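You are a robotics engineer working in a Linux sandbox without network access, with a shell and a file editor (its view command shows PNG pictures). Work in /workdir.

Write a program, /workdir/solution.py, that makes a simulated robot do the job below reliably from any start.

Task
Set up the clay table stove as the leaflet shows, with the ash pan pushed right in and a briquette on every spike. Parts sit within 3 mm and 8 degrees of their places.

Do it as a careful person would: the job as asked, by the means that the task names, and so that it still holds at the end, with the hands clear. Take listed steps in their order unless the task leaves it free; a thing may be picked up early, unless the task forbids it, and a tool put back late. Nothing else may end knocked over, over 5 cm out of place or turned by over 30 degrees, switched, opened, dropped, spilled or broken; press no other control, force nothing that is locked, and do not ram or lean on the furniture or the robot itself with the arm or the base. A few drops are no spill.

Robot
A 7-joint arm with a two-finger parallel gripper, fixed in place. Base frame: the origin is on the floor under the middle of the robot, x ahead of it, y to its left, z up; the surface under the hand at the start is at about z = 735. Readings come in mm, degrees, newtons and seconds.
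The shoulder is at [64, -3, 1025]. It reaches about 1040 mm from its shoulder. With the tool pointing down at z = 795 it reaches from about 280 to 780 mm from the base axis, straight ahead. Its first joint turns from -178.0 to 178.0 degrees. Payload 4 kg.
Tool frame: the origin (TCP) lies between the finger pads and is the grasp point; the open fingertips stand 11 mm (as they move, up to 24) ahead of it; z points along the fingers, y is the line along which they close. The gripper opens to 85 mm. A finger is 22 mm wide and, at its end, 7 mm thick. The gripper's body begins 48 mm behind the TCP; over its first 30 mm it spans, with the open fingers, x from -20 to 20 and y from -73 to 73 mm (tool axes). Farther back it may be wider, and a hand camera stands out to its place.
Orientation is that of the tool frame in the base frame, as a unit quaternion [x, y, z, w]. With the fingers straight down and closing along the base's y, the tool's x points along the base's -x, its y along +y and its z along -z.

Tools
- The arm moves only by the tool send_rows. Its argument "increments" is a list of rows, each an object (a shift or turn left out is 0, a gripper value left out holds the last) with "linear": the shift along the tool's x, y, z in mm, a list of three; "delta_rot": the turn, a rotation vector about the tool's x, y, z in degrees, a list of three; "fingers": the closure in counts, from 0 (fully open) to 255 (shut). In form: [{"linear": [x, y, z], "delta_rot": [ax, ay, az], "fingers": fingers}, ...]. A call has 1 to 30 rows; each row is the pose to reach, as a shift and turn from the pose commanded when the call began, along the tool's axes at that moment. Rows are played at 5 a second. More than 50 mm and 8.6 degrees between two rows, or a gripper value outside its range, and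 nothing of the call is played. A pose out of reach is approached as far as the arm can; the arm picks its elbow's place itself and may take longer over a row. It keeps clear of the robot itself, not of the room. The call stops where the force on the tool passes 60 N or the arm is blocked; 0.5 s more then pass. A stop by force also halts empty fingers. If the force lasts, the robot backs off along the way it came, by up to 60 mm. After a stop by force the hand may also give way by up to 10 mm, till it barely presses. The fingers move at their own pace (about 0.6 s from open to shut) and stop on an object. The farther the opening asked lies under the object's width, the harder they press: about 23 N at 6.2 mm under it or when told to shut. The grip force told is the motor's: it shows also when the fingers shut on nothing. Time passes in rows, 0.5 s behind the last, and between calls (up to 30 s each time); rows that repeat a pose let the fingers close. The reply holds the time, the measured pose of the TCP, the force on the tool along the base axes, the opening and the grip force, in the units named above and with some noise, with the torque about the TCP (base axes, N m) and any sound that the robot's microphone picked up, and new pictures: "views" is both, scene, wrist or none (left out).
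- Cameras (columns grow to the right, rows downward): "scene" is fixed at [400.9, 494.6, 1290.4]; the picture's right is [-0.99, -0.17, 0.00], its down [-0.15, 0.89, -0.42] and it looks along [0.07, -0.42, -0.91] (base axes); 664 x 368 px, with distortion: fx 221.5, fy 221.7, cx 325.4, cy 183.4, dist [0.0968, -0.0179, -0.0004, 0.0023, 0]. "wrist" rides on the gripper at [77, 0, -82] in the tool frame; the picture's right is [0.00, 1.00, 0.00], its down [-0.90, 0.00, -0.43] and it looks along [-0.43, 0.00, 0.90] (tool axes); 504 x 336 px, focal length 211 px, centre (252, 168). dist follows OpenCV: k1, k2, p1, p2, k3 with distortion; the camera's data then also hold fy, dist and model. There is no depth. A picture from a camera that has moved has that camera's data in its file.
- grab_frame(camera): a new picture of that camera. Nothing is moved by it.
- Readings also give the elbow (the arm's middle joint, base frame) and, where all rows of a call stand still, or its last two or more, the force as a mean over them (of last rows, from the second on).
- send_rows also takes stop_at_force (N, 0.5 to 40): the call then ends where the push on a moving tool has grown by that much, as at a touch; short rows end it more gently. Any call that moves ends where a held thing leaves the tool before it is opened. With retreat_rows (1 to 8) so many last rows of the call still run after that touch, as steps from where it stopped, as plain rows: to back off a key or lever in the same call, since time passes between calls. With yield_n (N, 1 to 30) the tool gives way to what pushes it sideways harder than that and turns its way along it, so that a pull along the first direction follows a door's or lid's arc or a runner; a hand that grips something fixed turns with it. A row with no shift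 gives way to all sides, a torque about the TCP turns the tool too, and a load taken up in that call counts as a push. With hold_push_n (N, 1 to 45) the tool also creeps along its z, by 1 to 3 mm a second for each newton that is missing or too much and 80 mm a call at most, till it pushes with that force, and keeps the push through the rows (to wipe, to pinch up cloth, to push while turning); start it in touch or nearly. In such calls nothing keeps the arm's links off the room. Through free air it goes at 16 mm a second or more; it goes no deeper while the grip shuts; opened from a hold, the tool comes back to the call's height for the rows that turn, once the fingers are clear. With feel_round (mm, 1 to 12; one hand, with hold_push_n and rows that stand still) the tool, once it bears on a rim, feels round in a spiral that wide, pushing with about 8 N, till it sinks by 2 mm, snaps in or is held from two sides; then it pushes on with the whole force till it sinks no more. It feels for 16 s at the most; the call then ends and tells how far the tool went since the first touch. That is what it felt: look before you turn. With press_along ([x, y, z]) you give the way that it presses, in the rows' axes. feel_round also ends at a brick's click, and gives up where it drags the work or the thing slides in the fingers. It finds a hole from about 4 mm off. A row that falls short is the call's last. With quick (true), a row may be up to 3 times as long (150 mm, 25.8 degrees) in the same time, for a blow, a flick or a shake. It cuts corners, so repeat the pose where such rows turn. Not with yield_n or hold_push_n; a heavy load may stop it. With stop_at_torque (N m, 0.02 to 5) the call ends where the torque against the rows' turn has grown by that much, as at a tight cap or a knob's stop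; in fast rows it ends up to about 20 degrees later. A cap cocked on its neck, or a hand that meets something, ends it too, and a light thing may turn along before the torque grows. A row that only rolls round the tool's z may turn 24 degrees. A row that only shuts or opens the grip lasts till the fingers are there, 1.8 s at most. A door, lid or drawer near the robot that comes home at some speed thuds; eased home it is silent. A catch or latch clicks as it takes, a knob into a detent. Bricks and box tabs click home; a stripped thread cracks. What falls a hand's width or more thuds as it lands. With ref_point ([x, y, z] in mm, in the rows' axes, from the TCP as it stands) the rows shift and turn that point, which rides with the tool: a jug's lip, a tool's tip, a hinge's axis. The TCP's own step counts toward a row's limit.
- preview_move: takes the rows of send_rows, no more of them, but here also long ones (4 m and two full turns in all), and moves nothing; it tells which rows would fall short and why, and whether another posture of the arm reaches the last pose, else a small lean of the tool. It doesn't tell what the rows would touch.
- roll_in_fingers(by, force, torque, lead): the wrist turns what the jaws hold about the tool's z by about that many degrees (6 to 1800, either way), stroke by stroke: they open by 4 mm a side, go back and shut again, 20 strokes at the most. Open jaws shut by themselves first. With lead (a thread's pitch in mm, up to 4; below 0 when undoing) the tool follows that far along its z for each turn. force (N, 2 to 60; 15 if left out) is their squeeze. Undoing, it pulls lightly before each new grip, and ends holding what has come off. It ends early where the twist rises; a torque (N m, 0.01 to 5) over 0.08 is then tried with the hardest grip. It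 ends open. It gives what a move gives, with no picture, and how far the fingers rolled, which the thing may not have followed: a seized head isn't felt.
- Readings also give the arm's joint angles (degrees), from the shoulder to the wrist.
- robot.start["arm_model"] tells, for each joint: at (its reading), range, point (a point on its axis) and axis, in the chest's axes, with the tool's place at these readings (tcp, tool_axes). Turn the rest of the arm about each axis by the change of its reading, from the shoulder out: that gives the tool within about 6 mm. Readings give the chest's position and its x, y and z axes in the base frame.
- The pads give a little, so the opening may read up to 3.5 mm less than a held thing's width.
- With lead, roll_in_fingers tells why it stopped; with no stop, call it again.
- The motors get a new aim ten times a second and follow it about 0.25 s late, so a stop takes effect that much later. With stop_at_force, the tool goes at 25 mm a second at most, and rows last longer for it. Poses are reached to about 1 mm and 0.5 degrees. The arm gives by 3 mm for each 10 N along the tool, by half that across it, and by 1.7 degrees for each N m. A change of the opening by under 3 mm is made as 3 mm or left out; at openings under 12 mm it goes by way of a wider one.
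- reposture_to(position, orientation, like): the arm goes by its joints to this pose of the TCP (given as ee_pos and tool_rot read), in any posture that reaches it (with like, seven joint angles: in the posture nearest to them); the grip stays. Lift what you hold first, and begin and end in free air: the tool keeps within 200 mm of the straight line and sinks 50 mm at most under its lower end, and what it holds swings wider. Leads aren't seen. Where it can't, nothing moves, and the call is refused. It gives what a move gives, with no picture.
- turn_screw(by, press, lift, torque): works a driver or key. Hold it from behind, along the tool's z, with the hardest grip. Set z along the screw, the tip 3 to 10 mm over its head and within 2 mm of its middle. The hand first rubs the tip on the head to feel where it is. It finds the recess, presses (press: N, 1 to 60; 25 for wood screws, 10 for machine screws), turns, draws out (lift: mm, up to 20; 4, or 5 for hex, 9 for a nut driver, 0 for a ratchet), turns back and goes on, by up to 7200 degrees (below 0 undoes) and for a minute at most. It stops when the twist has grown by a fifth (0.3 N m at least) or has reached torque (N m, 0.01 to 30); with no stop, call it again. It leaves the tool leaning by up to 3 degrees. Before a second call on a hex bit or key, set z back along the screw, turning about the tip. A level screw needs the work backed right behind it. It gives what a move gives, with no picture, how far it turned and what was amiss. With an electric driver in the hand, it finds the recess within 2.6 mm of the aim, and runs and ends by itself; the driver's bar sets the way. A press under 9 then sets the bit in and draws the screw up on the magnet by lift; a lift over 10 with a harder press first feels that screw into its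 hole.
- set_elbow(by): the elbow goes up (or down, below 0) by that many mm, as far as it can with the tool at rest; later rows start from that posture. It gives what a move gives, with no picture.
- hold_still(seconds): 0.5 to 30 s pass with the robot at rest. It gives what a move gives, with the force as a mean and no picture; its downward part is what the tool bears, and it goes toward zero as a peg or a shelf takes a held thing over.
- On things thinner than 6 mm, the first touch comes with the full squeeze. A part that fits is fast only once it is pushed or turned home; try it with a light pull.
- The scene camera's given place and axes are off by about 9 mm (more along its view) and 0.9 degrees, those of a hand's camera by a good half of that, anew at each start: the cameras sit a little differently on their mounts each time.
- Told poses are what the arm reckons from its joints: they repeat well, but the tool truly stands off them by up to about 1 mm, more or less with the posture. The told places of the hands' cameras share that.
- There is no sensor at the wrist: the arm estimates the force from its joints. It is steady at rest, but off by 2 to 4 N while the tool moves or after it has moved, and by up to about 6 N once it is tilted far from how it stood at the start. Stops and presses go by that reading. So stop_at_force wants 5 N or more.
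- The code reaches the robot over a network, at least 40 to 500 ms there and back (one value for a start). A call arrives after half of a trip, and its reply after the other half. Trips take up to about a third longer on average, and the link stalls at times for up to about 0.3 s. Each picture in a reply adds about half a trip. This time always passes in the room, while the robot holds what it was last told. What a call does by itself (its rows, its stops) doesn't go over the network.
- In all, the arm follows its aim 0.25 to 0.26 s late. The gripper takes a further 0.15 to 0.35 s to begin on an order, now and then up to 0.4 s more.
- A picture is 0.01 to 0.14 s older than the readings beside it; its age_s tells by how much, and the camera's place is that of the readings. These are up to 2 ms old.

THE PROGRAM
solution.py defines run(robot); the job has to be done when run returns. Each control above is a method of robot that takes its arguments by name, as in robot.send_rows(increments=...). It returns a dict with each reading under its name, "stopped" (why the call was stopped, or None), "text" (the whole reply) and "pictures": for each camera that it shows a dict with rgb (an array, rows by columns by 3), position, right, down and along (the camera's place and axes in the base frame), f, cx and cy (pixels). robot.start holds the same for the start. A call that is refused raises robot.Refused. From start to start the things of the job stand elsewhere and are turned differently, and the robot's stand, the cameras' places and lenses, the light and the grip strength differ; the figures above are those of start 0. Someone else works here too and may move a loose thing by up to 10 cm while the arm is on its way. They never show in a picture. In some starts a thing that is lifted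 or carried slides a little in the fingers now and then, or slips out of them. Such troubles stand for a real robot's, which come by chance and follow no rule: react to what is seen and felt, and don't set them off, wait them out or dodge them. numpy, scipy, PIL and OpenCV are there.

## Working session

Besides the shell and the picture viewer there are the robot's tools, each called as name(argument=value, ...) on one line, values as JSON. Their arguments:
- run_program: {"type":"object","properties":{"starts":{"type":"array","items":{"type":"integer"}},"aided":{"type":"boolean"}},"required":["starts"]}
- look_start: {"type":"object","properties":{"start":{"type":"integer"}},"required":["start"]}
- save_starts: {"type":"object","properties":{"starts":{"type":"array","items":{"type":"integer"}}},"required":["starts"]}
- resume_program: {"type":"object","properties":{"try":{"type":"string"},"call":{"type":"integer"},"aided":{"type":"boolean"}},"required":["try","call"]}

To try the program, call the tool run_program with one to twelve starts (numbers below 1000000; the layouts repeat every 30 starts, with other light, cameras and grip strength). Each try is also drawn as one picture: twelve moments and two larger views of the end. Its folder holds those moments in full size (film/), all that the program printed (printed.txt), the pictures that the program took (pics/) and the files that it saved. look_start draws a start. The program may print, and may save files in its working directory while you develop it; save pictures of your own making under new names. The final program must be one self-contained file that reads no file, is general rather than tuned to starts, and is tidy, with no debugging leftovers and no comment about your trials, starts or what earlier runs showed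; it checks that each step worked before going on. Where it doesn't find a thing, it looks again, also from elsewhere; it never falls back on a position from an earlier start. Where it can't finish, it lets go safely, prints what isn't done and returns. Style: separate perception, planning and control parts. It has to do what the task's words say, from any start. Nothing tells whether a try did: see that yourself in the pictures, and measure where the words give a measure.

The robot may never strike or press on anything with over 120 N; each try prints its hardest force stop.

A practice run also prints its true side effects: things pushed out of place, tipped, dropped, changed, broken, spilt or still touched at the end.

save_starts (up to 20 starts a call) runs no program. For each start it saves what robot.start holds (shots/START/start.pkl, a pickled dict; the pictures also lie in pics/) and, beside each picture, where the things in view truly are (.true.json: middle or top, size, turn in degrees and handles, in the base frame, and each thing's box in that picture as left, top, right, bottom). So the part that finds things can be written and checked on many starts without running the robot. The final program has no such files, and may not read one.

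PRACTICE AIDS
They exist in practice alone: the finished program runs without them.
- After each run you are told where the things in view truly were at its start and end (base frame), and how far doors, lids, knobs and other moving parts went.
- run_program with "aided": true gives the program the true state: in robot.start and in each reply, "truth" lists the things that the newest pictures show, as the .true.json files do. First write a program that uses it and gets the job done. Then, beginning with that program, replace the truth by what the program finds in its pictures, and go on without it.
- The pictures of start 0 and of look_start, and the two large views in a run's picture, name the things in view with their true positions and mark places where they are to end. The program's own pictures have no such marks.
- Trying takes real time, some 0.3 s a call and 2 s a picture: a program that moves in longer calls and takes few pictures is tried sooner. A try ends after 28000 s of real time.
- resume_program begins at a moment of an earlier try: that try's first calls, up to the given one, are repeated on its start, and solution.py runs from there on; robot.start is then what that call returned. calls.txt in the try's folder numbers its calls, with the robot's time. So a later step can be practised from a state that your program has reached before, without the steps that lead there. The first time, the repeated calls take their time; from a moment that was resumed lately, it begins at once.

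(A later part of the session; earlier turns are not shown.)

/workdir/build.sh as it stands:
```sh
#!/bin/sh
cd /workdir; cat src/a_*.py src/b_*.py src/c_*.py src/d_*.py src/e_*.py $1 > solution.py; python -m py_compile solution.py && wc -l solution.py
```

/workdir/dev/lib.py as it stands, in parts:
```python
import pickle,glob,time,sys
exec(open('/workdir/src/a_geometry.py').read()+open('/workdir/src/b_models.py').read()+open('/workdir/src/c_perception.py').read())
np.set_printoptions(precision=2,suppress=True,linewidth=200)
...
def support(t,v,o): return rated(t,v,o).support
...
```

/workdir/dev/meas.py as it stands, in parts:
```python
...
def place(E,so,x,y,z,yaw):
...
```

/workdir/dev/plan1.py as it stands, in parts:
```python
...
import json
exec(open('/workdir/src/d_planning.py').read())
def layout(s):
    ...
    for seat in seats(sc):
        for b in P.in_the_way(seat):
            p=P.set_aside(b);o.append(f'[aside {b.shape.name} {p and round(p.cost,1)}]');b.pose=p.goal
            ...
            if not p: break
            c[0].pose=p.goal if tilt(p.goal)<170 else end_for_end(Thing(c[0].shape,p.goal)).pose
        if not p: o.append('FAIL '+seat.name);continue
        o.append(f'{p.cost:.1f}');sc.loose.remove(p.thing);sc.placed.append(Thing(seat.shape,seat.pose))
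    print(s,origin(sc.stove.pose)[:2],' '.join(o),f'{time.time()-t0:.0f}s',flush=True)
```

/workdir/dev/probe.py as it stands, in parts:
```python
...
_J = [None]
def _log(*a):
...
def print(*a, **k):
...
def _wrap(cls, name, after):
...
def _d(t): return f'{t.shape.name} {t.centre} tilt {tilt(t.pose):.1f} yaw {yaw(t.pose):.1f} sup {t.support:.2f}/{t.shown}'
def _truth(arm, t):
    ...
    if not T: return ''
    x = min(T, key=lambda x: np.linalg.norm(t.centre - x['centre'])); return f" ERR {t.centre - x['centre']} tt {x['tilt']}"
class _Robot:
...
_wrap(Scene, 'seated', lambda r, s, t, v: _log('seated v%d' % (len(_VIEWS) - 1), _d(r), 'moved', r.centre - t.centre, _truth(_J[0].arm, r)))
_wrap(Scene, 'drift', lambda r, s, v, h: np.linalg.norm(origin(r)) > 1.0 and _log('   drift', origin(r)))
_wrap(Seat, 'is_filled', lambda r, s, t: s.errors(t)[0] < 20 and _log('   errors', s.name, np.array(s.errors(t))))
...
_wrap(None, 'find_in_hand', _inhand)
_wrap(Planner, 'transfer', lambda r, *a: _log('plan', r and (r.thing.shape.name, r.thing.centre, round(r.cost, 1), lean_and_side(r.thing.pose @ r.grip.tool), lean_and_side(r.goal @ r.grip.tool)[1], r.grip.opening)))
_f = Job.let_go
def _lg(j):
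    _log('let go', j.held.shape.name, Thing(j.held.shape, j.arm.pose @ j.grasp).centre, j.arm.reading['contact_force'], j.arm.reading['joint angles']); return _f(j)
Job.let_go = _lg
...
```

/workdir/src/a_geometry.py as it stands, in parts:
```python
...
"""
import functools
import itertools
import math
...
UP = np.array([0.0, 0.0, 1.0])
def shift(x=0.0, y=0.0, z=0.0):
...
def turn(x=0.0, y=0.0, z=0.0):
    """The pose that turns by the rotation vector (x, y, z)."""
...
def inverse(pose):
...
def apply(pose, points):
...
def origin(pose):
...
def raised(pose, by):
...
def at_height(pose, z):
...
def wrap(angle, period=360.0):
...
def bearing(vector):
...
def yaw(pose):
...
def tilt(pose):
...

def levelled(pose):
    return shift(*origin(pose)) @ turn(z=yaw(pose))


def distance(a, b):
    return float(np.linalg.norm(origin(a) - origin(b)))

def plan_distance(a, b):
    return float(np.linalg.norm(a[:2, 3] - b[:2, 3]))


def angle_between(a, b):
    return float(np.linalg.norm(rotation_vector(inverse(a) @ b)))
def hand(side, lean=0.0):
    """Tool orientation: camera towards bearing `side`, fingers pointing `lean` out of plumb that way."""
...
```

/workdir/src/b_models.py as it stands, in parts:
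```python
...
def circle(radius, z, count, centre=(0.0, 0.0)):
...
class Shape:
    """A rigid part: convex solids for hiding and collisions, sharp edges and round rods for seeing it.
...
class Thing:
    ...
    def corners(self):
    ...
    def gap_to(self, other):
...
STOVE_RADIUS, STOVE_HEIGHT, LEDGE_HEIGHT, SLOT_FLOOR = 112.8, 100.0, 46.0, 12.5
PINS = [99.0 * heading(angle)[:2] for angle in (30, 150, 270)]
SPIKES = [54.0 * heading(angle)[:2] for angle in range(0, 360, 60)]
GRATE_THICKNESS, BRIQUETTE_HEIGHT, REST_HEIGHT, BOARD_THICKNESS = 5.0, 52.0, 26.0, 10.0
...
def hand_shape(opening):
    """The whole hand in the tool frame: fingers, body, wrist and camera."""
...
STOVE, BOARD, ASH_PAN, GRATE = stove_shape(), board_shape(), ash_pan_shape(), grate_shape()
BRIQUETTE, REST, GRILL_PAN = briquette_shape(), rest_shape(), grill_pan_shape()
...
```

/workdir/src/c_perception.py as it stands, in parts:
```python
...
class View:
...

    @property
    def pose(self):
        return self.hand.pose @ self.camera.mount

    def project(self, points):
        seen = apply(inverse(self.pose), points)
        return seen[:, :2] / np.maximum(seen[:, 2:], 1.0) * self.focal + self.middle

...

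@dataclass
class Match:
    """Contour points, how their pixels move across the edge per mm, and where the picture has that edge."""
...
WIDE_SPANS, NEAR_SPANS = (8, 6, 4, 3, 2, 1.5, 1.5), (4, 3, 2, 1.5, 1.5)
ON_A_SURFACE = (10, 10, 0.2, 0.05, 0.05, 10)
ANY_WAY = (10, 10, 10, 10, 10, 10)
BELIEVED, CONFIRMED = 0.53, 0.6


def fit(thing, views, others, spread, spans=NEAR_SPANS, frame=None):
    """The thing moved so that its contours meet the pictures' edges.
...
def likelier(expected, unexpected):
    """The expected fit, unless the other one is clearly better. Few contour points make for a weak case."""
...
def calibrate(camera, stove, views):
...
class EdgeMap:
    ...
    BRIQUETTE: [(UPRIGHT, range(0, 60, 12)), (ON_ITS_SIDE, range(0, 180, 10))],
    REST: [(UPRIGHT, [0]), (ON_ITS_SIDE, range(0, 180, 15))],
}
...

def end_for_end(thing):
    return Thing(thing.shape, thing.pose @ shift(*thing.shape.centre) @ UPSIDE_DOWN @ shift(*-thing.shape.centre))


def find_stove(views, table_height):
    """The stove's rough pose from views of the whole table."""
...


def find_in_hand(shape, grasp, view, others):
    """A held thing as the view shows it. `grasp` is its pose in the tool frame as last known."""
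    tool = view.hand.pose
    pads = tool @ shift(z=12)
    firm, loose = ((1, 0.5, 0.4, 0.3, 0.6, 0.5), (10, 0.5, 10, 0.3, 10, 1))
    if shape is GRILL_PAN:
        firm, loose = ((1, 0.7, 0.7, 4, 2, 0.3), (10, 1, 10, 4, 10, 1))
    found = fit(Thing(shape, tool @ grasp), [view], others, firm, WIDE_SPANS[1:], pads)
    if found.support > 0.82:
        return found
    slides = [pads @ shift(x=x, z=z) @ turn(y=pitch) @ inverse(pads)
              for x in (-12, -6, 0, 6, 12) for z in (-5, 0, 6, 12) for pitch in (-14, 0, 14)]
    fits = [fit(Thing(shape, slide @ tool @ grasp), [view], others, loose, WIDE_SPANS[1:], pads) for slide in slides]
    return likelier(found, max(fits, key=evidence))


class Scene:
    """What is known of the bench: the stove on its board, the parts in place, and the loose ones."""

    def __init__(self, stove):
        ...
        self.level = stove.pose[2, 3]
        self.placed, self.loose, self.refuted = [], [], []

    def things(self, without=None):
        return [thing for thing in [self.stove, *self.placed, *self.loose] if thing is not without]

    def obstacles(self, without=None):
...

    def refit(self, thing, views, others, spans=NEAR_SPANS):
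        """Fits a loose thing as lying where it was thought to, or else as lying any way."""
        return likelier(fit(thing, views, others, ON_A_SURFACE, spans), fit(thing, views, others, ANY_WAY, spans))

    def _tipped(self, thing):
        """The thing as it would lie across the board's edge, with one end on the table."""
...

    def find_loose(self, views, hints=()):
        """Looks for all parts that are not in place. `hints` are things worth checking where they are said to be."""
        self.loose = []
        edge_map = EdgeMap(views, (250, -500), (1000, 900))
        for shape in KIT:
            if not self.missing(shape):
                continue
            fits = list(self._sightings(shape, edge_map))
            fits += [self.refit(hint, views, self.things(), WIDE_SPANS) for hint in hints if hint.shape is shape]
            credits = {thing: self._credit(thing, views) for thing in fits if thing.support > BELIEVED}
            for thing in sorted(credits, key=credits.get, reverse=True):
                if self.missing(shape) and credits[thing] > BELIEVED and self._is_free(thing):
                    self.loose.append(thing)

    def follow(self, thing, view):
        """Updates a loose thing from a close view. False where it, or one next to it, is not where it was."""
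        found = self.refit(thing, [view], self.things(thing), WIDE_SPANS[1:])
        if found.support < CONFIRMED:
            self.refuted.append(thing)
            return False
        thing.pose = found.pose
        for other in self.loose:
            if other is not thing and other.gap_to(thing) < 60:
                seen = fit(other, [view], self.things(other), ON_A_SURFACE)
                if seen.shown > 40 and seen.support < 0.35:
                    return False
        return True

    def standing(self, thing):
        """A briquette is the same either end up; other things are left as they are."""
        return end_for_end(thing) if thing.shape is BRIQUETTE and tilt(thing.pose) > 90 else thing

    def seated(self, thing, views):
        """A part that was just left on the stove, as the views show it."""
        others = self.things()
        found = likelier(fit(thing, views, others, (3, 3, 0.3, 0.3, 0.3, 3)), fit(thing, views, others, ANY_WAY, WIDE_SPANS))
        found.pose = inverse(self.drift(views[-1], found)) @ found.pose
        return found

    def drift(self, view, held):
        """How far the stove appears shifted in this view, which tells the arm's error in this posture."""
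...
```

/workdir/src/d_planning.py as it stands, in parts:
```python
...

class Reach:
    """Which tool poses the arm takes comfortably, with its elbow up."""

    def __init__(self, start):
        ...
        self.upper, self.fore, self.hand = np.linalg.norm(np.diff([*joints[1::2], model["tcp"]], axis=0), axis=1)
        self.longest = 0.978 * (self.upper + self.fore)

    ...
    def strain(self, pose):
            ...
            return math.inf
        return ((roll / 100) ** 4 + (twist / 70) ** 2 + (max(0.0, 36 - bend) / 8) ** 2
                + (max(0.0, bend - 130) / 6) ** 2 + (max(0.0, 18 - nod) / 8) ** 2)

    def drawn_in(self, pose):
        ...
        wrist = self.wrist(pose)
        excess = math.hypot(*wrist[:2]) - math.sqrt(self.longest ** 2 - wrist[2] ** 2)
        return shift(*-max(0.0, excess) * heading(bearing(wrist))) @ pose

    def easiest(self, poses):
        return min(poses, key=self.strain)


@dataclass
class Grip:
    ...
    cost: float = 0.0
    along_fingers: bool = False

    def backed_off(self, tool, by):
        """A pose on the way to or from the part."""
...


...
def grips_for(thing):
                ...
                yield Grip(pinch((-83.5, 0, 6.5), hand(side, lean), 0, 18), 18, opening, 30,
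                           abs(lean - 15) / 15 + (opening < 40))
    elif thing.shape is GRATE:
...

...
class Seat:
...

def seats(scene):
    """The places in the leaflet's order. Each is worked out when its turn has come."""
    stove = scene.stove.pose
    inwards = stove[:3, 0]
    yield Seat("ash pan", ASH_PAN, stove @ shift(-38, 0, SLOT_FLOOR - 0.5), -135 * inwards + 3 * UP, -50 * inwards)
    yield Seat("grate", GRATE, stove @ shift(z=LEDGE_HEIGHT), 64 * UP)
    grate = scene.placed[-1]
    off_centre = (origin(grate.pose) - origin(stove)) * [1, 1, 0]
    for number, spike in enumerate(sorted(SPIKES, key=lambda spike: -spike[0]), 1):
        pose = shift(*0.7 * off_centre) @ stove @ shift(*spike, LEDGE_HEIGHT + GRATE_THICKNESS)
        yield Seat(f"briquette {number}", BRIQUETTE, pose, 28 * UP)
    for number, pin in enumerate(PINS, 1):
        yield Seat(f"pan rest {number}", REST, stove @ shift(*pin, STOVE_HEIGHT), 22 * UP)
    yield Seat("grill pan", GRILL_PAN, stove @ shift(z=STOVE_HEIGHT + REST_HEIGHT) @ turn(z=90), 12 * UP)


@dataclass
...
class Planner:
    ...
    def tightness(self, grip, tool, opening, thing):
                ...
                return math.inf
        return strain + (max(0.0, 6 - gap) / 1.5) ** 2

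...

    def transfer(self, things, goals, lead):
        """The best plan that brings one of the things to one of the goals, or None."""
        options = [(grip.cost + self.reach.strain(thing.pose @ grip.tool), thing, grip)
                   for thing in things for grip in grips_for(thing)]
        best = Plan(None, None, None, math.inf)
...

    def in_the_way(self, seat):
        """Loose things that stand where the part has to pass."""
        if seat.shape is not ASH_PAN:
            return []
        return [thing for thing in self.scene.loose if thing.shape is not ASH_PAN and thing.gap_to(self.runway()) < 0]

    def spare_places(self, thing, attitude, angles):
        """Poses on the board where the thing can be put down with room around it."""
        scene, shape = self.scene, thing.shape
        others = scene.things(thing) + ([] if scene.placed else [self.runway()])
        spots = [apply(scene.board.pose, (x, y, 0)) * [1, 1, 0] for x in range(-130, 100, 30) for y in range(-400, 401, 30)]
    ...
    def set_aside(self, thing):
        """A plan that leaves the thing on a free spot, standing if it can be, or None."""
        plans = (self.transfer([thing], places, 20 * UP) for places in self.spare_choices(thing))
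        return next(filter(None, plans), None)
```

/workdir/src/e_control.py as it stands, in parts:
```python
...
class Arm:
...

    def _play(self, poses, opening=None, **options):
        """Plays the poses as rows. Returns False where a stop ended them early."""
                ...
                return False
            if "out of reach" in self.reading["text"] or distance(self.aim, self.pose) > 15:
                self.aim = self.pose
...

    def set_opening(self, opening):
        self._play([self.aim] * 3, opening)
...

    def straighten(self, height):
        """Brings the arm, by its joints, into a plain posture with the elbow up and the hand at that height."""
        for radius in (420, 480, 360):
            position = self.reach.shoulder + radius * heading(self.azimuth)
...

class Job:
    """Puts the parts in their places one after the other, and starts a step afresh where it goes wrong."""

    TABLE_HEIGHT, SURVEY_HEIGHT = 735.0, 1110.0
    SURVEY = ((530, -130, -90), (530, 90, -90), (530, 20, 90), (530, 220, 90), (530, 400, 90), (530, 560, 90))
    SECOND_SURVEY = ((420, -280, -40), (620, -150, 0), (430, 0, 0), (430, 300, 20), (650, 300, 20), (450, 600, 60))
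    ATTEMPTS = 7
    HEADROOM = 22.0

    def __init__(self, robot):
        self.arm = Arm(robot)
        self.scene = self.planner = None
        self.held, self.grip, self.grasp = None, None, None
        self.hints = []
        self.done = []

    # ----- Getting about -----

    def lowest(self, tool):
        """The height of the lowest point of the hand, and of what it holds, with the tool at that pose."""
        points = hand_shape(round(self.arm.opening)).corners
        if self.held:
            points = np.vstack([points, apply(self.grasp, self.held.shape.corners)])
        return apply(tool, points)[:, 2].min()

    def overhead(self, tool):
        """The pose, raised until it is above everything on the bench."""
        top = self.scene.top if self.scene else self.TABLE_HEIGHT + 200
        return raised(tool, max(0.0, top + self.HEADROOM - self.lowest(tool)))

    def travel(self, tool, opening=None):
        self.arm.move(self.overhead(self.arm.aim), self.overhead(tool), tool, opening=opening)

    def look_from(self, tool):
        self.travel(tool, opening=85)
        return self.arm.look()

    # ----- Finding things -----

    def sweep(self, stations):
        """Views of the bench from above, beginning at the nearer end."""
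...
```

```bash
cd /workdir; git add -A src dev build.sh >/dev/null 2>&1; git -c user.name=me -c user.email=me@x commit -qm "first full version"; python - <<'E'
def sub(p,*pairs):
    s=open(p).read()
    for a,b in pairs:
        assert s.count(a)==1,(p,s.count(a),a)
        s=s.replace(a,b)
    open(p,'w').write(s)
def between(p,a,b,new):
    s=open(p).read();i=s.index(a);j=s.index(b,i) if b else len(s);open(p,'w').write(s[:i]+new+s[j:])

sub('src/a_geometry.py',('''def levelled(pose):
    return shift(*origin(pose)) @ turn(z=yaw(pose))


''',''),('''def plan_distance(a, b):
    return float(np.linalg.norm(a[:2, 3] - b[:2, 3]))


''',''),('import functools\n','import collections\nimport functools\n'))

sub('src/b_models.py',('''KIT = {''','''REST_SOCKET = Shape("socket", REST.solids, [circle(6, 0, 24)])
KIT = {'''))

P='src/c_perception.py'
sub(P,('''ANY_WAY = (10, 10, 10, 10, 10, 10)
BELIEVED, CONFIRMED = 0.53, 0.6
''','''IN_A_SEAT = (3, 3, 0.3, 0.3, 0.3, 3)
ANY_WAY = (10, 10, 10, 10, 10, 10)

# Shares of a contour that a picture must confirm. Mirroring steel and black on black show only faintly.
ABSENT, FAINT, BELIEVED, CONFIRMED = 0.33, 0.46, 0.53, 0.6
'''),
('''    REST: [(UPRIGHT, [0]), (ON_ITS_SIDE, range(0, 180, 15))],''','''    REST: [(UPRIGHT, [0]), (UPSIDE_DOWN, [0]), (ON_ITS_SIDE, range(0, 180, 15))],'''))
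between(P,'def end_for_end','def find_stove','''def turned(thing, rotation):
    """The thing turned about its middle, along its own axes."""
    return Thing(thing.shape, thing.pose @ shift(*thing.shape.centre) @ rotation @ shift(*-thing.shape.centre))


def right_way_round(thing, views=(), others=()):
    """A briquette with its upper end as its top, or a pan rest with its socket where the views show it."""
    ways = [thing, replace(thing, pose=turned(thing, UPSIDE_DOWN).pose)]
    if thing.shape is BRIQUETTE:
        return min(ways, key=lambda way: tilt(way.pose))
    if thing.shape is REST and views:
        sockets = [fit(Thing(REST_SOCKET, way.pose), views, others, (0.5, 0.5, 0.5, 1, 1, 1), (2, 1.5)) for way in ways]
        return ways[int(np.argmax([socket.support if socket.shown >= 20 else BELIEVED for socket in sockets]))]
    return thing


''')
between(P,'def find_in_hand','class Scene','''def find_in_hand(shape, grasp, view, others):
    """A held thing as the view shows it. `grasp` is its pose in the tool frame as last known."""
    pads = view.hand.pose @ shift(z=12)
    spread = (1, 0.7, 1.2, 4, 2, 0.3) if shape is GRILL_PAN else (0.6, 0.5, 1.2, 0.3, 0.6, 0.5)

    def best(asides, depths, pitches):
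        starts = [Thing(shape, pads @ shift(x=aside, z=depth) @ turn(y=pitch) @ shift(z=-12) @ grasp)
                  for aside, depth, pitch in itertools.product(asides, depths, pitches)]
        return max((fit(start, [view], others, spread, WIDE_SPANS[1:], pads) for start in starts), key=evidence)

    found = likelier(best([0], [0], [0]), best([0], (-4, 4, 8, 12, 16), [0]))
    if found.support < FAINT:
        found = likelier(found, best((-10, -5, 0, 5, 10), (-5, 0, 6, 12), (-20, -10, 0, 10, 20)))
    return found


''')
sub(P,('''        self.placed, self.loose, self.refuted = [], [], []

    def things(self, without=None):
        return [thing for thing in [self.stove, *self.placed, *self.loose] if thing is not without]
''','''        self.placed, self.loose, self.refuted = {}, [], []

    def things(self, without=None):
        return [thing for thing in [self.stove, *self.placed.values(), *self.loose] if thing is not without]
'''),('''    def refit(self, thing, views, others, spans=NEAR_SPANS):
        """Fits a loose thing as lying where it was thought to, or else as lying any way."""
        return likelier(fit(thing, views, others, ON_A_SURFACE, spans), fit(thing, views, others, ANY_WAY, spans))

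''',''))
between(P,'    def find_loose',None,'''    def find_loose(self, views, hints=()):
        """Looks for all parts that are not in place. `hints` are things worth checking where they are said to be."""
        self.loose = []
        edge_map = EdgeMap(views, (250, -500), (1000, 900))
        for shape in KIT:
            if not self.missing(shape):
                continue
            fits = [thing for thing in self._sightings(shape, edge_map) if thing.support > BELIEVED]
            credits = {thing: self._credit(thing, views) for thing in fits}
            for hint in hints:
                if hint.shape is shape and (thing := self.locate(hint, views)).shown > 60:
                    credits[thing] = self._credit(thing, views) + BELIEVED - FAINT
            for thing in sorted(credits, key=credits.get, reverse=True):
                if self.missing(shape) and credits[thing] > BELIEVED and self._is_free(thing):
                    self.loose.append(right_way_round(thing))

    def locate(self, thing, views):
        """A thing that should be about there. It takes several views to tell that it lies another way."""
        others = self.things(thing)
        found = fit(thing, views, others, IN_A_SEAT, WIDE_SPANS[1:])
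        return likelier(found, fit(thing, views, others, ANY_WAY, WIDE_SPANS)) if len(views) > 1 else found

    def settle(self, thing, views):
        """Works out from close views how a small thing lies. Forgets it if it isn't there."""
        self.loose.remove(thing)
        others = self.things()
        starts = [turned(thing, turn(z=roll) @ turn(x=pitch))
                  for roll in ((0, 20, 40) if thing.shape is BRIQUETTE else (0, 90)) for pitch in (0, 15, -15)]
        free = max((fit(start, views, others, ANY_WAY, WIDE_SPANS) for start in starts), key=evidence)
        found = likelier(fit(thing, views, others, ON_A_SURFACE, WIDE_SPANS), free)
        if found.support > FAINT:
            self.loose.append(right_way_round(found, views, others))
        else:
            self.refuted.append(thing)

    def follow(self, thing, view):
        """Updates a loose thing from a close view. False where it, or one next to it, is not where it was."""
        found = fit(thing, [view], self.things(thing), ON_A_SURFACE, WIDE_SPANS[1:])
        faint = thing.shape is REST or distance(found.pose, thing.pose) < 2.5
        if found.support < (FAINT if faint else CONFIRMED):
            self.refuted.append(thing)
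            return False
        thing.pose = found.pose
        for other in self.loose:
            if other is not thing and other.gap_to(thing) < 60:
                seen = fit(other, [view], self.things(other), ON_A_SURFACE)
                if seen.shown > 40 and seen.support < ABSENT:
                    return False
        return True

    def seated(self, thing, views):
        """A part on the stove, as the views show it relative to the stove."""
        found = self.locate(thing, views)
        others = [found, *(other for other in self.placed.values() if other is not thing)]
        found.pose = inverse(self.drift(views, others)) @ found.pose
        return found

    def drift(self, views, others):
        """How far the stove appears shifted in these views, which tells the arm's error in their postures."""
        seen = fit(self.stove, views, others, (0.7, 0.7, 0.15, 0.01, 0.01, 0.05), NEAR_SPANS[1:])
        return shift(*(origin(seen.pose) - origin(self.stove.pose))) if seen.support > CONFIRMED else shift()
''')

P='src/d_planning.py'
sub(P,('self.longest = 0.978 *','self.longest = 0.992 *'),
('''        return ((roll / 100) ** 4 + (twist / 70) ** 2 + (max(0.0, 36 - bend) / 8) ** 2
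                + (max(0.0, bend - 130) / 6) ** 2 + (max(0.0, 18 - nod) / 8) ** 2)''',
'''        return ((roll / 100) ** 4 + (twist / 70) ** 2 + beyond(36 - bend, 8) + beyond(26 - bend, 2)
                + beyond(bend - 130, 6) + beyond(18 - nod, 8))'''),
('''class Reach:''','''def beyond(excess, scale):
    """The cost of going past a comfortable limit."""
    return (max(0.0, excess) / scale) ** 2


class Reach:'''),
('''
    def easiest(self, poses):
        return min(poses, key=self.strain)
''',''),
('math.sqrt(self.longest ** 2 - wrist[2] ** 2)','math.sqrt(max(0.0, self.longest ** 2 - wrist[2] ** 2))'),
('''    along_fingers: bool = False
''','''    along_fingers: bool = False
    blind: bool = False
'''),
('''abs(lean - 15) / 15 + (opening < 40))''','''abs(lean - 15) / 15 + (opening < 40), blind=side == 180)'''),
('''return strain + (max(0.0, 6 - gap) / 1.5) ** 2''','''return strain + beyond(6 - gap, 1.5)'''),
('''    def transfer(self, things, goals, lead):
        """The best plan that brings one of the things to one of the goals, or None."""
        options = [(grip.cost + self.reach.strain(thing.pose @ grip.tool), thing, grip)
                   for thing in things for grip in grips_for(thing)]''','''    def transfer(self, things, goals, lead, exact=True):
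        """The best plan that brings one of the things to one of the goals, or None."""
        options = [(grip.cost + self.reach.strain(thing.pose @ grip.tool), thing, grip)
                   for thing in things for grip in grips_for(thing) if not (exact and grip.blind)]'''),
('places, 20 * UP) for places','places, 20 * UP, exact=False) for places'),
('''([] if scene.placed else [self.runway()])''','''([] if "ash pan" in scene.placed else [self.runway()])'''))
between(P,'def seats(','@dataclass\nclass Plan','''def seats(scene):
    """The places in the leaflet's order."""
    stove = scene.stove.pose
    inwards = stove[:3, 0]
    yield Seat("ash pan", ASH_PAN, stove @ shift(-38, 0, SLOT_FLOOR - 0.5), -135 * inwards + 5 * UP, -50 * inwards)
    yield Seat("grate", GRATE, stove @ shift(z=LEDGE_HEIGHT), 64 * UP)
    off_centre = (origin(scene.placed.get("grate", scene.stove).pose) - origin(stove)) * [1, 1, 0]
    for number, spike in enumerate(sorted(SPIKES, key=lambda spike: -spike[0]), 1):
        pose = shift(*0.7 * off_centre) @ stove @ shift(*spike, LEDGE_HEIGHT + GRATE_THICKNESS)
        yield Seat(f"briquette {number}", BRIQUETTE, pose, 28 * UP)
    for number, pin in enumerate(PINS, 1):
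        yield Seat(f"pan rest {number}", REST, stove @ shift(*pin, STOVE_HEIGHT), 22 * UP)
    yield Seat("grill pan", GRILL_PAN, stove @ shift(z=STOVE_HEIGHT + REST_HEIGHT) @ turn(z=90), 12 * UP)


''')
between(P,'    def in_the_way','    def spare_places','''    def in_the_way(self, seat):
        """Loose things that lie in the place, or where the part has to pass."""
        spaces = [Thing(seat.shape, seat.pose), Thing(seat.shape, shift(*seat.lead) @ seat.pose)]
        if seat.shape is ASH_PAN:
            spaces.append(self.runway())
        return [thing for thing in self.scene.loose if any(thing.gap_to(space) < 0 for space in spaces)]

''')

P='src/e_control.py'
sub(P,('''    def _play(self''','''    @property
    def is_twisted(self):
        """Whether the elbow has wandered off to one side."""
        return abs(self.reading["joint angles"][2]) > 40

    def _play(self'''),
('''    def set_opening(self''','''    def feel_round(self, radius=4.0, force=10.0):
        """Feels downwards for a hole or a peg, in a spiral."""
        self._play([self.aim] * 3, hold_push_n=force, feel_round=radius, press_along=(-UP @ self.aim[:3, :3]).tolist())
        self.aim = self.pose

    def set_opening(self'''),
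('''            if "out of reach" in self.reading["text"] or distance(self.aim, self.pose) > 15:''','''            if "out of reach" in self.reading["text"] or distance(self.aim, self.pose) > 25:'''),
('''    def straighten(self, height):
        """Brings the arm, by its joints, into a plain posture with the elbow up and the hand at that height."""
        for radius in (420, 480, 360):''','''    def straighten(self, height):
        """Brings the arm, by its joints, into a plain posture with the elbow up and the hand at that height."""
        for radius in (500, 420, 560):'''))
between(P,'class Job',None,'''class Job:
    """Puts the parts in their places one after the other, and starts a step afresh where it goes wrong."""

    TABLE_HEIGHT, SURVEY_HEIGHT, FREE_HEIGHT = 735.0, 1110.0, 1075.0
    # Stations of the camera: x, y, and the side of the hand that it is on.
    SURVEY = ((530, -130, -90), (530, 90, -90), (530, 20, 90), (530, 220, 90), (530, 400, 90), (530, 560, 90))
    SECOND_SURVEY = ((480, -330, -90), (680, -200, -20), (700, 30, 0), (680, 300, 20), (600, 520, 40), (380, 600, 110))
    ATTEMPTS = 8
    HEADROOM = 22.0

    def __init__(self, robot):
        self.arm = Arm(robot)
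        self.scene = self.planner = None
        self.held, self.grip, self.grasp = None, None, None
        self.hints = []

    # ----- Getting about -----

    def lowest(self, tool):
        """The height of the lowest point of the hand, and of what it holds, with the tool at that pose."""
        points = hand_shape(round(self.arm.opening)).corners
        if self.held:
            points = np.vstack([points, apply(self.grasp, self.held.shape.corners)])
        return apply(tool, points)[:, 2].min()

    def overhead(self, tool):
        """The pose, raised until it is above everything on the bench."""
        top = self.scene.top if self.scene else self.TABLE_HEIGHT + 200
        return raised(tool, max(0.0, top + self.HEADROOM - self.lowest(tool)))

    def travel(self, tool, opening=None):
        arm = self.arm
        if arm.is_twisted and not self.held:
            arm.move(self.overhead(arm.aim), at_height(arm.aim, max(arm.aim[2, 3], self.FREE_HEIGHT)))
            arm.straighten(self.FREE_HEIGHT)
        arm.move(self.overhead(arm.aim), self.overhead(tool), tool, opening=opening)

    def look_from(self, tool):
        self.travel(tool, opening=85)
        return self.arm.look()

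    # ----- Finding things -----

    def sweep(self, stations):
        """Views of the bench from above, beginning at the nearer end."""
        poses = [self.arm.camera_at((x, y, self.SURVEY_HEIGHT), hand(side, 25)) for x, y, side in stations]
        if distance(self.arm.aim, poses[-1]) < distance(self.arm.aim, poses[0]):
            poses.reverse()
        return [self.look_from(pose) for pose in poses]

    def look_around(self, target, stations):
        """Views of a point; each station is the camera's side relative to the arm, its distance, and a lean."""
        outwards, views = bearing(target - self.arm.reach.shoulder), []
        if stations[0][0] * self.arm.reading["joint angles"][6] < 0:
            stations = stations[::-1]
        for side, away, lean in stations:
            tool = self.arm.reach.drawn_in(self.overhead(self.arm.vantage(target, outwards + side, away, lean)))
            while clearance(Thing(hand_shape(85), tool), self.scene.bounds) < 10:
                tool = raised(tool, 20)
            views.append(self.look_from(tool))
        return views

    def look_into_stove(self):
        mouth = apply(self.scene.stove.pose, (0, 0, STOVE_HEIGHT))
        return self.look_around(mouth, ((80, 200, 15), (0, 200, 30), (-80, 200, 15)))

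    def find_bench(self):
        """Finds the stove, calibrates the camera on it, and finds the loose parts."""
        views = []
        for stations in (self.SURVEY, self.SECOND_SURVEY):
            views += self.sweep(stations)
            stove = find_stove(views, self.TABLE_HEIGHT)
            calibrate(self.arm.camera, stove, views)
            if stove.support < BELIEVED:
                continue
            self.scene = Scene(stove)
            mouth = apply(stove.pose, (0, 0, STOVE_HEIGHT))
            views += self.look_around(mouth, ((95, 200, 10), (0, 270, 30), (0, 170, 15), (-95, 200, 10)))
            calibrate(self.arm.camera, stove, views)
            if stove.support > CONFIRMED:
                self.scene = Scene(stove)
                self.planner = Planner(self.scene, self.arm.reach)
                self.scene.find_loose(views)
                self.study_small_things(lambda thing: tilt(thing.pose) > 3)
                return
        raise Setback("the stove was not found")

    def find_again(self):
        """Looks for the loose parts anew, from more and more places while one is not accounted for."""
        scene, views = self.scene, []
        known = [thing for thing in scene.loose if thing not in scene.refuted]
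        hints = known + self.hints + [Thing(seat.shape, seat.pose) for seat in self.open_seats()]
        for more in (lambda: self.sweep(self.SURVEY), self.look_into_stove, lambda: self.sweep(self.SECOND_SURVEY)):
            views += more()
            scene.find_loose(views, hints)
            if not any(map(scene.missing, KIT)):
                break
        self.study_small_things(lambda thing: tilt(thing.pose) > 3 or all(
            distance(thing.pose, other.pose) > 3 for other in known))

    def study_small_things(self, is_doubtful):
        """Looks at doubtful briquettes and pan rests from both of their ends and from one side."""
        for thing in [thing for thing in self.scene.loose if thing.shape in (BRIQUETTE, REST) and is_doubtful(thing)]:
            outwards = bearing(thing.centre - self.arm.reach.shoulder)
            side = wrap(bearing(thing.pose[:3, 2]) - outwards, 180) if 20 < tilt(thing.pose) < 160 else 0.0
            stations = ((side, 200, -10), (side, 200, 55), (side - math.copysign(80, side), 180, 15))
            self.scene.settle(thing, self.look_around(thing.centre, stations))

    # ----- Taking and leaving -----

    def take(self, thing, grip):
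        """Grips the thing after a last look from just above, and lifts it clear of its support."""
        arm, tool = self.arm, thing.pose @ grip.tool
        above = max(thing.corners[:, 2].max() + 20, self.scene.level + 75) - self.lowest(tool)
        self.travel(grip.backed_off(tool, above), opening=grip.opening)
        if not self.scene.follow(thing, arm.look()):
            raise Setback(f"things are not where they were around the {thing.shape.name}")
        if self.planner.cost_to_take(thing, grip) == math.inf:
            raise Setback(f"there is no room to take the {thing.shape.name} that way")
        tool = thing.pose @ grip.tool
        arm.settle_at(grip.backed_off(tool, above))
        if not grip.along_fingers or arm.feel_to(grip.backed_off(tool, 35), last=0):
            arm.feel_to(tool, last=8)
        if distance(arm.pose, tool) > 4:
            self.back_off(grip)
            raise Setback(f"the hand met something on its way to the {thing.shape.name}")
        arm.set_opening(0)
        if not max(1.5, grip.width - 6) < arm.opening < grip.width + 6:
            arm.set_opening(grip.opening)
            self.back_off(grip)
            raise Setback(f"the fingers did not close on the {thing.shape.name}")
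        self.held, self.grip, self.grasp = thing, grip, inverse(arm.pose) @ thing.pose
        self.grasp[1, 3] = inverse(grip.tool)[1, 3]  # The fingers have centred it between them.
        self.scene.loose.remove(thing)
        arm.move(raised(arm.aim, 30), step=12)

    def back_off(self, grip):
        self.arm.move(grip.backed_off(self.arm.aim, 35), grip.backed_off(self.arm.aim, 65), step=20)

    def has_hold(self):
        return self.arm.opening > max(1.5, self.grip.width - 8)

    def check_hold(self):
        if not self.has_hold():
            raise Setback(f"the {self.held.shape.name} slipped out of the fingers")

    def measure_grasp(self):
        """Sees how the part sits in the fingers now. Returns the stove's apparent shift in the same picture."""
        view = self.arm.look()
        self.check_hold()
        found = find_in_hand(self.held.shape, self.grasp, view, self.scene.things())
        if found.support > FAINT and not self.grip.blind:
            self.grasp = inverse(self.arm.pose) @ found.pose
        return self.scene.drift([view], [found, *self.scene.placed.values()])

    def tool_for(self, pose):
        """The tool pose that gives the held part that pose."""
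        return pose @ inverse(self.grasp)

    def line_up(self, goal, lead):
        """Brings the held part to its lead in front of the goal. Returns the goal as the camera has it there."""
        arm = self.arm
        drift = self.measure_grasp()
        for _ in range(3):
            tool = self.tool_for(drift @ shift(*lead) @ goal)
            arm.move(at_height(tool, max(tool[2, 3], arm.aim[2, 3])), step=20)
            if distance(arm.aim, tool) > 3 and not arm.feel_to(tool, last=0):
                arm.move(raised(arm.aim, 25), step=15)
            drift = self.measure_grasp()
            if distance(self.tool_for(drift @ shift(*lead) @ goal), arm.pose) < 3:
                break
        else:
            raise Setback(f"the {self.held.shape.name} could not be lined up")
        if self.planner.cost_to_leave(None, replace(self.grip, tool=inverse(self.grasp)), goal, lead) == math.inf:
            raise Setback(f"the {self.held.shape.name} sits too badly in the fingers")
        arm.settle_at(self.tool_for(drift @ shift(*lead) @ goal))
        return drift @ goal

    def put(self, goal, lead, on_peg=False):
        """Carries the held part to the goal, feels it home and lets go of it."""
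        arm = self.arm
        self.travel(self.overhead(self.tool_for(shift(*lead) @ goal)))
        for again in (False, True):
            end = self.tool_for(self.line_up(goal, lead))
            start = arm.aim
            if math.hypot(*lead[:2]) < 1 or arm.feel_to(raised(end, lead[2]), last=0, force=10):
                arm.feel_to(raised(end, -0.8), last=min(lead[2], 26))
            if again and on_peg and self.has_hold() and 5 < distance(arm.pose, end) < lead[2]:
                arm.feel_round()
            self.check_hold()
            if distance(arm.pose, end) < 5:
                return self.let_go()
            arm.move(start, step=15)
        raise Setback(f"the {self.held.shape.name} would not go into its place")

    def let_go(self):
        """Opens the fingers and backs off. Returns the thing where it was left."""
        thing = Thing(self.held.shape, self.arm.pose @ self.grasp)
        self.hints, self.held = [thing], None
        self.arm.set_opening(self.grip.release)
        self.back_off(self.grip)
        return thing

    def set_aside(self, thing):
        """Puts a loose thing on a free spot, better placed for what is to come."""
        plan = self.planner.set_aside(thing)
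        if not plan:
            raise Setback(f"there is no way to take the {thing.shape.name}")
        self.take(thing, plan.grip)
        self.put(plan.goal, 20 * UP)
        self.scene.loose.append(right_way_round(Thing(thing.shape, plan.goal)))

    def free_hand(self):
        """Leaves the hand empty and above the bench. A part that it still holds goes back where it came from."""
        arm = self.arm
        if self.held and self.has_hold():
            tool = self.tool_for(self.held.pose)
            self.travel(self.overhead(tool))
            if arm.feel_to(raised(tool, 20), last=0):
                arm.feel_to(raised(tool, -3), last=23)
            self.let_go()
        self.held = None
        arm.move(self.overhead(arm.aim), step=20)

    # ----- The steps of the leaflet -----

    def open_seats(self):
        return [seat for seat in seats(self.scene) if seat.name not in self.scene.placed]

    def push_home(self, thing, seat):
        """Pushes the ash pan, which lies in its slot, right in with the shut fingers."""
        arm = self.arm

        def behind(pose, gap):
            return pose @ pinch((-107 - gap, 0, 7), hand(0, 40), 0, 0)

        start = behind(shift(*(origin(thing.pose) - origin(seat.pose)) * [1, 1, 0]) @ seat.pose, 12)
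        self.travel(raised(start, 45), opening=0)
        if not arm.feel_to(start, last=0):
            raise Setback("the hand met something behind the ash pan")
        arm.feel_to(behind(seat.pose, -8), last=24)
        arm.move(shift(*-20 * seat.pose[:3, 0]) @ arm.aim, step=15)

    def inspect(self, seat, left):
        """The part as it is seen now; `left` is how the hand left it."""
        scene, expected = self.scene, Thing(seat.shape, seat.pose)
        if seat.shape in (BRIQUETTE, REST):
            self.travel(self.overhead(self.arm.aim), opening=85)
            found = scene.seated(expected, [self.arm.look()])
            if found.support > BELIEVED and seat.is_filled(found):
                return found
        views = self.look_around(expected.centre, ((50, 250, 20), (0, 260, 40), (-50, 250, 20)))
        found = likelier(scene.seated(expected, views), scene.seated(left, views))
        if found.support < FAINT:
            raise Setback(f"the {seat.shape.name} is not seen in its place")
        return found

    def review(self):
        """Checks the parts in place once more, before the grill pan hides them."""
        scene, views = self.scene, self.look_into_stove()
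        for seat in seats(scene):
            if seat.name in scene.placed:
                found = scene.seated(scene.placed[seat.name], views)
                if found.shown > 40 and (found.support < ABSENT or seat.errors(found)[0] > 4):
                    del scene.placed[seat.name]
                    self.hints = [found]
                    raise Setback(f"the {seat.name} has left its place")

    def attempt(self, seat):
        """One move towards filling the seat. The part counts as placed only once it is seen there."""
        scene, planner = self.scene, self.planner
        parts = [thing for thing in scene.loose if thing.shape is seat.shape]
        blockers = planner.in_the_way(seat)
        for blocker in blockers:
            if blocker not in parts:
                self.set_aside(blocker)
        parts = [thing for thing in parts if thing in blockers] or parts
        if not parts:
            raise Setback(f"no {seat.shape.name} was found")
        thing = min(parts, key=seat.errors)
        if seat.is_entered(thing):
            scene.loose.remove(thing)
            self.travel(self.overhead(self.arm.vantage(thing.centre, self.arm.azimuth, 200)))
        else:
            if seat.shape is GRILL_PAN and not blockers:
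                self.review()
            plan = planner.transfer([thing for thing in parts if tilt(thing.pose) < 25], seat.turns(), seat.lead)
            if not plan:
                return self.set_aside(thing)
            self.take(plan.thing, plan.grip)
            thing = self.put(plan.goal, seat.lead, on_peg=seat.shape in (BRIQUETTE, REST))
        if seat.shape is ASH_PAN:
            self.push_home(thing, seat)
        thing = self.inspect(seat, thing)
        if seat.is_filled(thing):
            scene.placed[seat.name] = thing
        else:
            scene.loose.append(thing)

    def set_up(self):
        self.arm.straighten(max(self.arm.pose[2, 3], self.FREE_HEIGHT))
        self.find_bench()
        attempts, upset = collections.Counter(), False
        while self.open_seats():
            seat = self.open_seats()[0]
            attempts[seat.name] += 1
            if attempts[seat.name] > self.ATTEMPTS:
                raise Setback(f"the {seat.name} could not be put in its place")
            try:
                if upset:
                    self.free_hand()
                    self.find_again()
                    upset = False
                self.attempt(seat)
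            except Setback as setback:
                print(f"{seat.name}: {setback}")
                upset = True


def run(robot):
    job = Job(robot)
    try:
        job.set_up()
        print("The stove is set up.")
    except (Setback, robot.Refused) as trouble:
        undone = ", ".join(seat.name for seat in job.open_seats()) if job.scene else "any of the parts"
        print(f"Stopped: {trouble}. Not put in place: {undone}.")
    try:
        job.free_hand()
    except (Setback, robot.Refused) as trouble:
        print(f"The hand could not be freed: {trouble}.")
''')

sub('dev/probe.py',
("_wrap(Scene, 'drift', lambda r, s, v, h:","_wrap(Scene, 'settle', lambda r, s, t, v: _log('settle v%d' % (len(_VIEWS) - 1), _d(t), '=>', 'gone' if t in s.refuted else _d(s.loose[-1]) + _truth(_J[0].arm, s.loose[-1])))\n_wrap(Arm, 'straighten', lambda r, a, h: _log('straightened', a.reading['joint angles']))\n_wrap(Scene, 'drift', lambda r, s, v, h:"),
("_wrap(Planner, 'transfer', lambda r, *a:","_wrap(Planner, 'transfer', lambda r, *a, **k:"),
("def _lg(j):\n","_LAST = [None]\ndef _insp(r, j, seat, left):\n    if seat.shape is GRILL_PAN and _LAST[0] is not None:\n        tool, grip = _LAST[0]; nominal = tool @ inverse(grip.tool); g = np.linalg.norm(grip.tool[:2, 3]); out = apply(nominal, grip.tool[:3, 3]) - origin(nominal); a = bearing(out)\n        _log('   pan: seen - nominal (towards grip, across, up)', apply(turn(z=-a), origin(r.pose) - origin(nominal)), 'seen - left', apply(turn(z=-a), origin(r.pose) - origin(left.pose)), 'nominal tilt', apply(turn(z=-a), nominal[:3, 2]) * 57.3)\n_wrap(Job, 'inspect', _insp)\ndef _lg(j):\n    _LAST[0] = j.arm.pose, j.grip\n"),
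("""return f" ERR {t.centre - x['centre']} tt {x['tilt']}\"""","""return f" ERR {t.centre - x['centre']} tt {x['tilt']}\""""))
sub('dev/plan1.py',("sc.placed.append(Thing(seat.shape,seat.pose))","sc.placed[seat.name]=Thing(seat.shape,seat.pose)"),
("for b in P.in_the_way(seat):","for b in [b for b in P.in_the_way(seat) if b.shape is not seat.shape]:"),
("c[0].pose=p.goal if tilt(p.goal)<170 else end_for_end(Thing(c[0].shape,p.goal)).pose","c[0].pose=right_way_round(Thing(c[0].shape,p.goal)).pose"))
E
./build.sh dev/probe.py; cd dev; python plan1.py 2 1 20 25 29 7
```

```text
1595 solution.py
2 [722. 244.] [reset ash pan (np.float64(6.6), array([590.,  55., 745.]), 90, 0)] 1.8 0.0 0.7 4.7 6.3 4.2 1.3 [reset briquette 6 (9.2, array([560.,  84., 745.]), -150, 0)] 1.3 0.9 0.0 0.0 0.5 4s
1 [722. 294.] 1.6 0.0 1.0 7.4 6.3 6.4 1.3 1.3 3.0 0.0 0.0 0.9 5s
20 [672. 344.] 1.5 0.0 0.4 4.0 6.4 6.4 1.3 1.3 0.9 0.0 0.0 0.6 5s
25 [722. 244.] 1.7 0.0 0.7 4.7 6.3 4.2 1.4 1.3 0.9 0.0 0.0 1.0 4s
29 [722.  94.] 2.4 0.0 0.0 2.8 1.7 1.9 1.5 4.5 2.1 0.0 0.0 1.8 2s
7 [622. 194.] 2.0 0.0 0.0 1.3 1.9 2.4 1.4 1.3 0.0 0.0 0.1 0.3 2sbash: git: command not found
```

```bash
cd /workdir; mkdir -p old; cp -r src old/src_v2
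```

```text
(no output)
```

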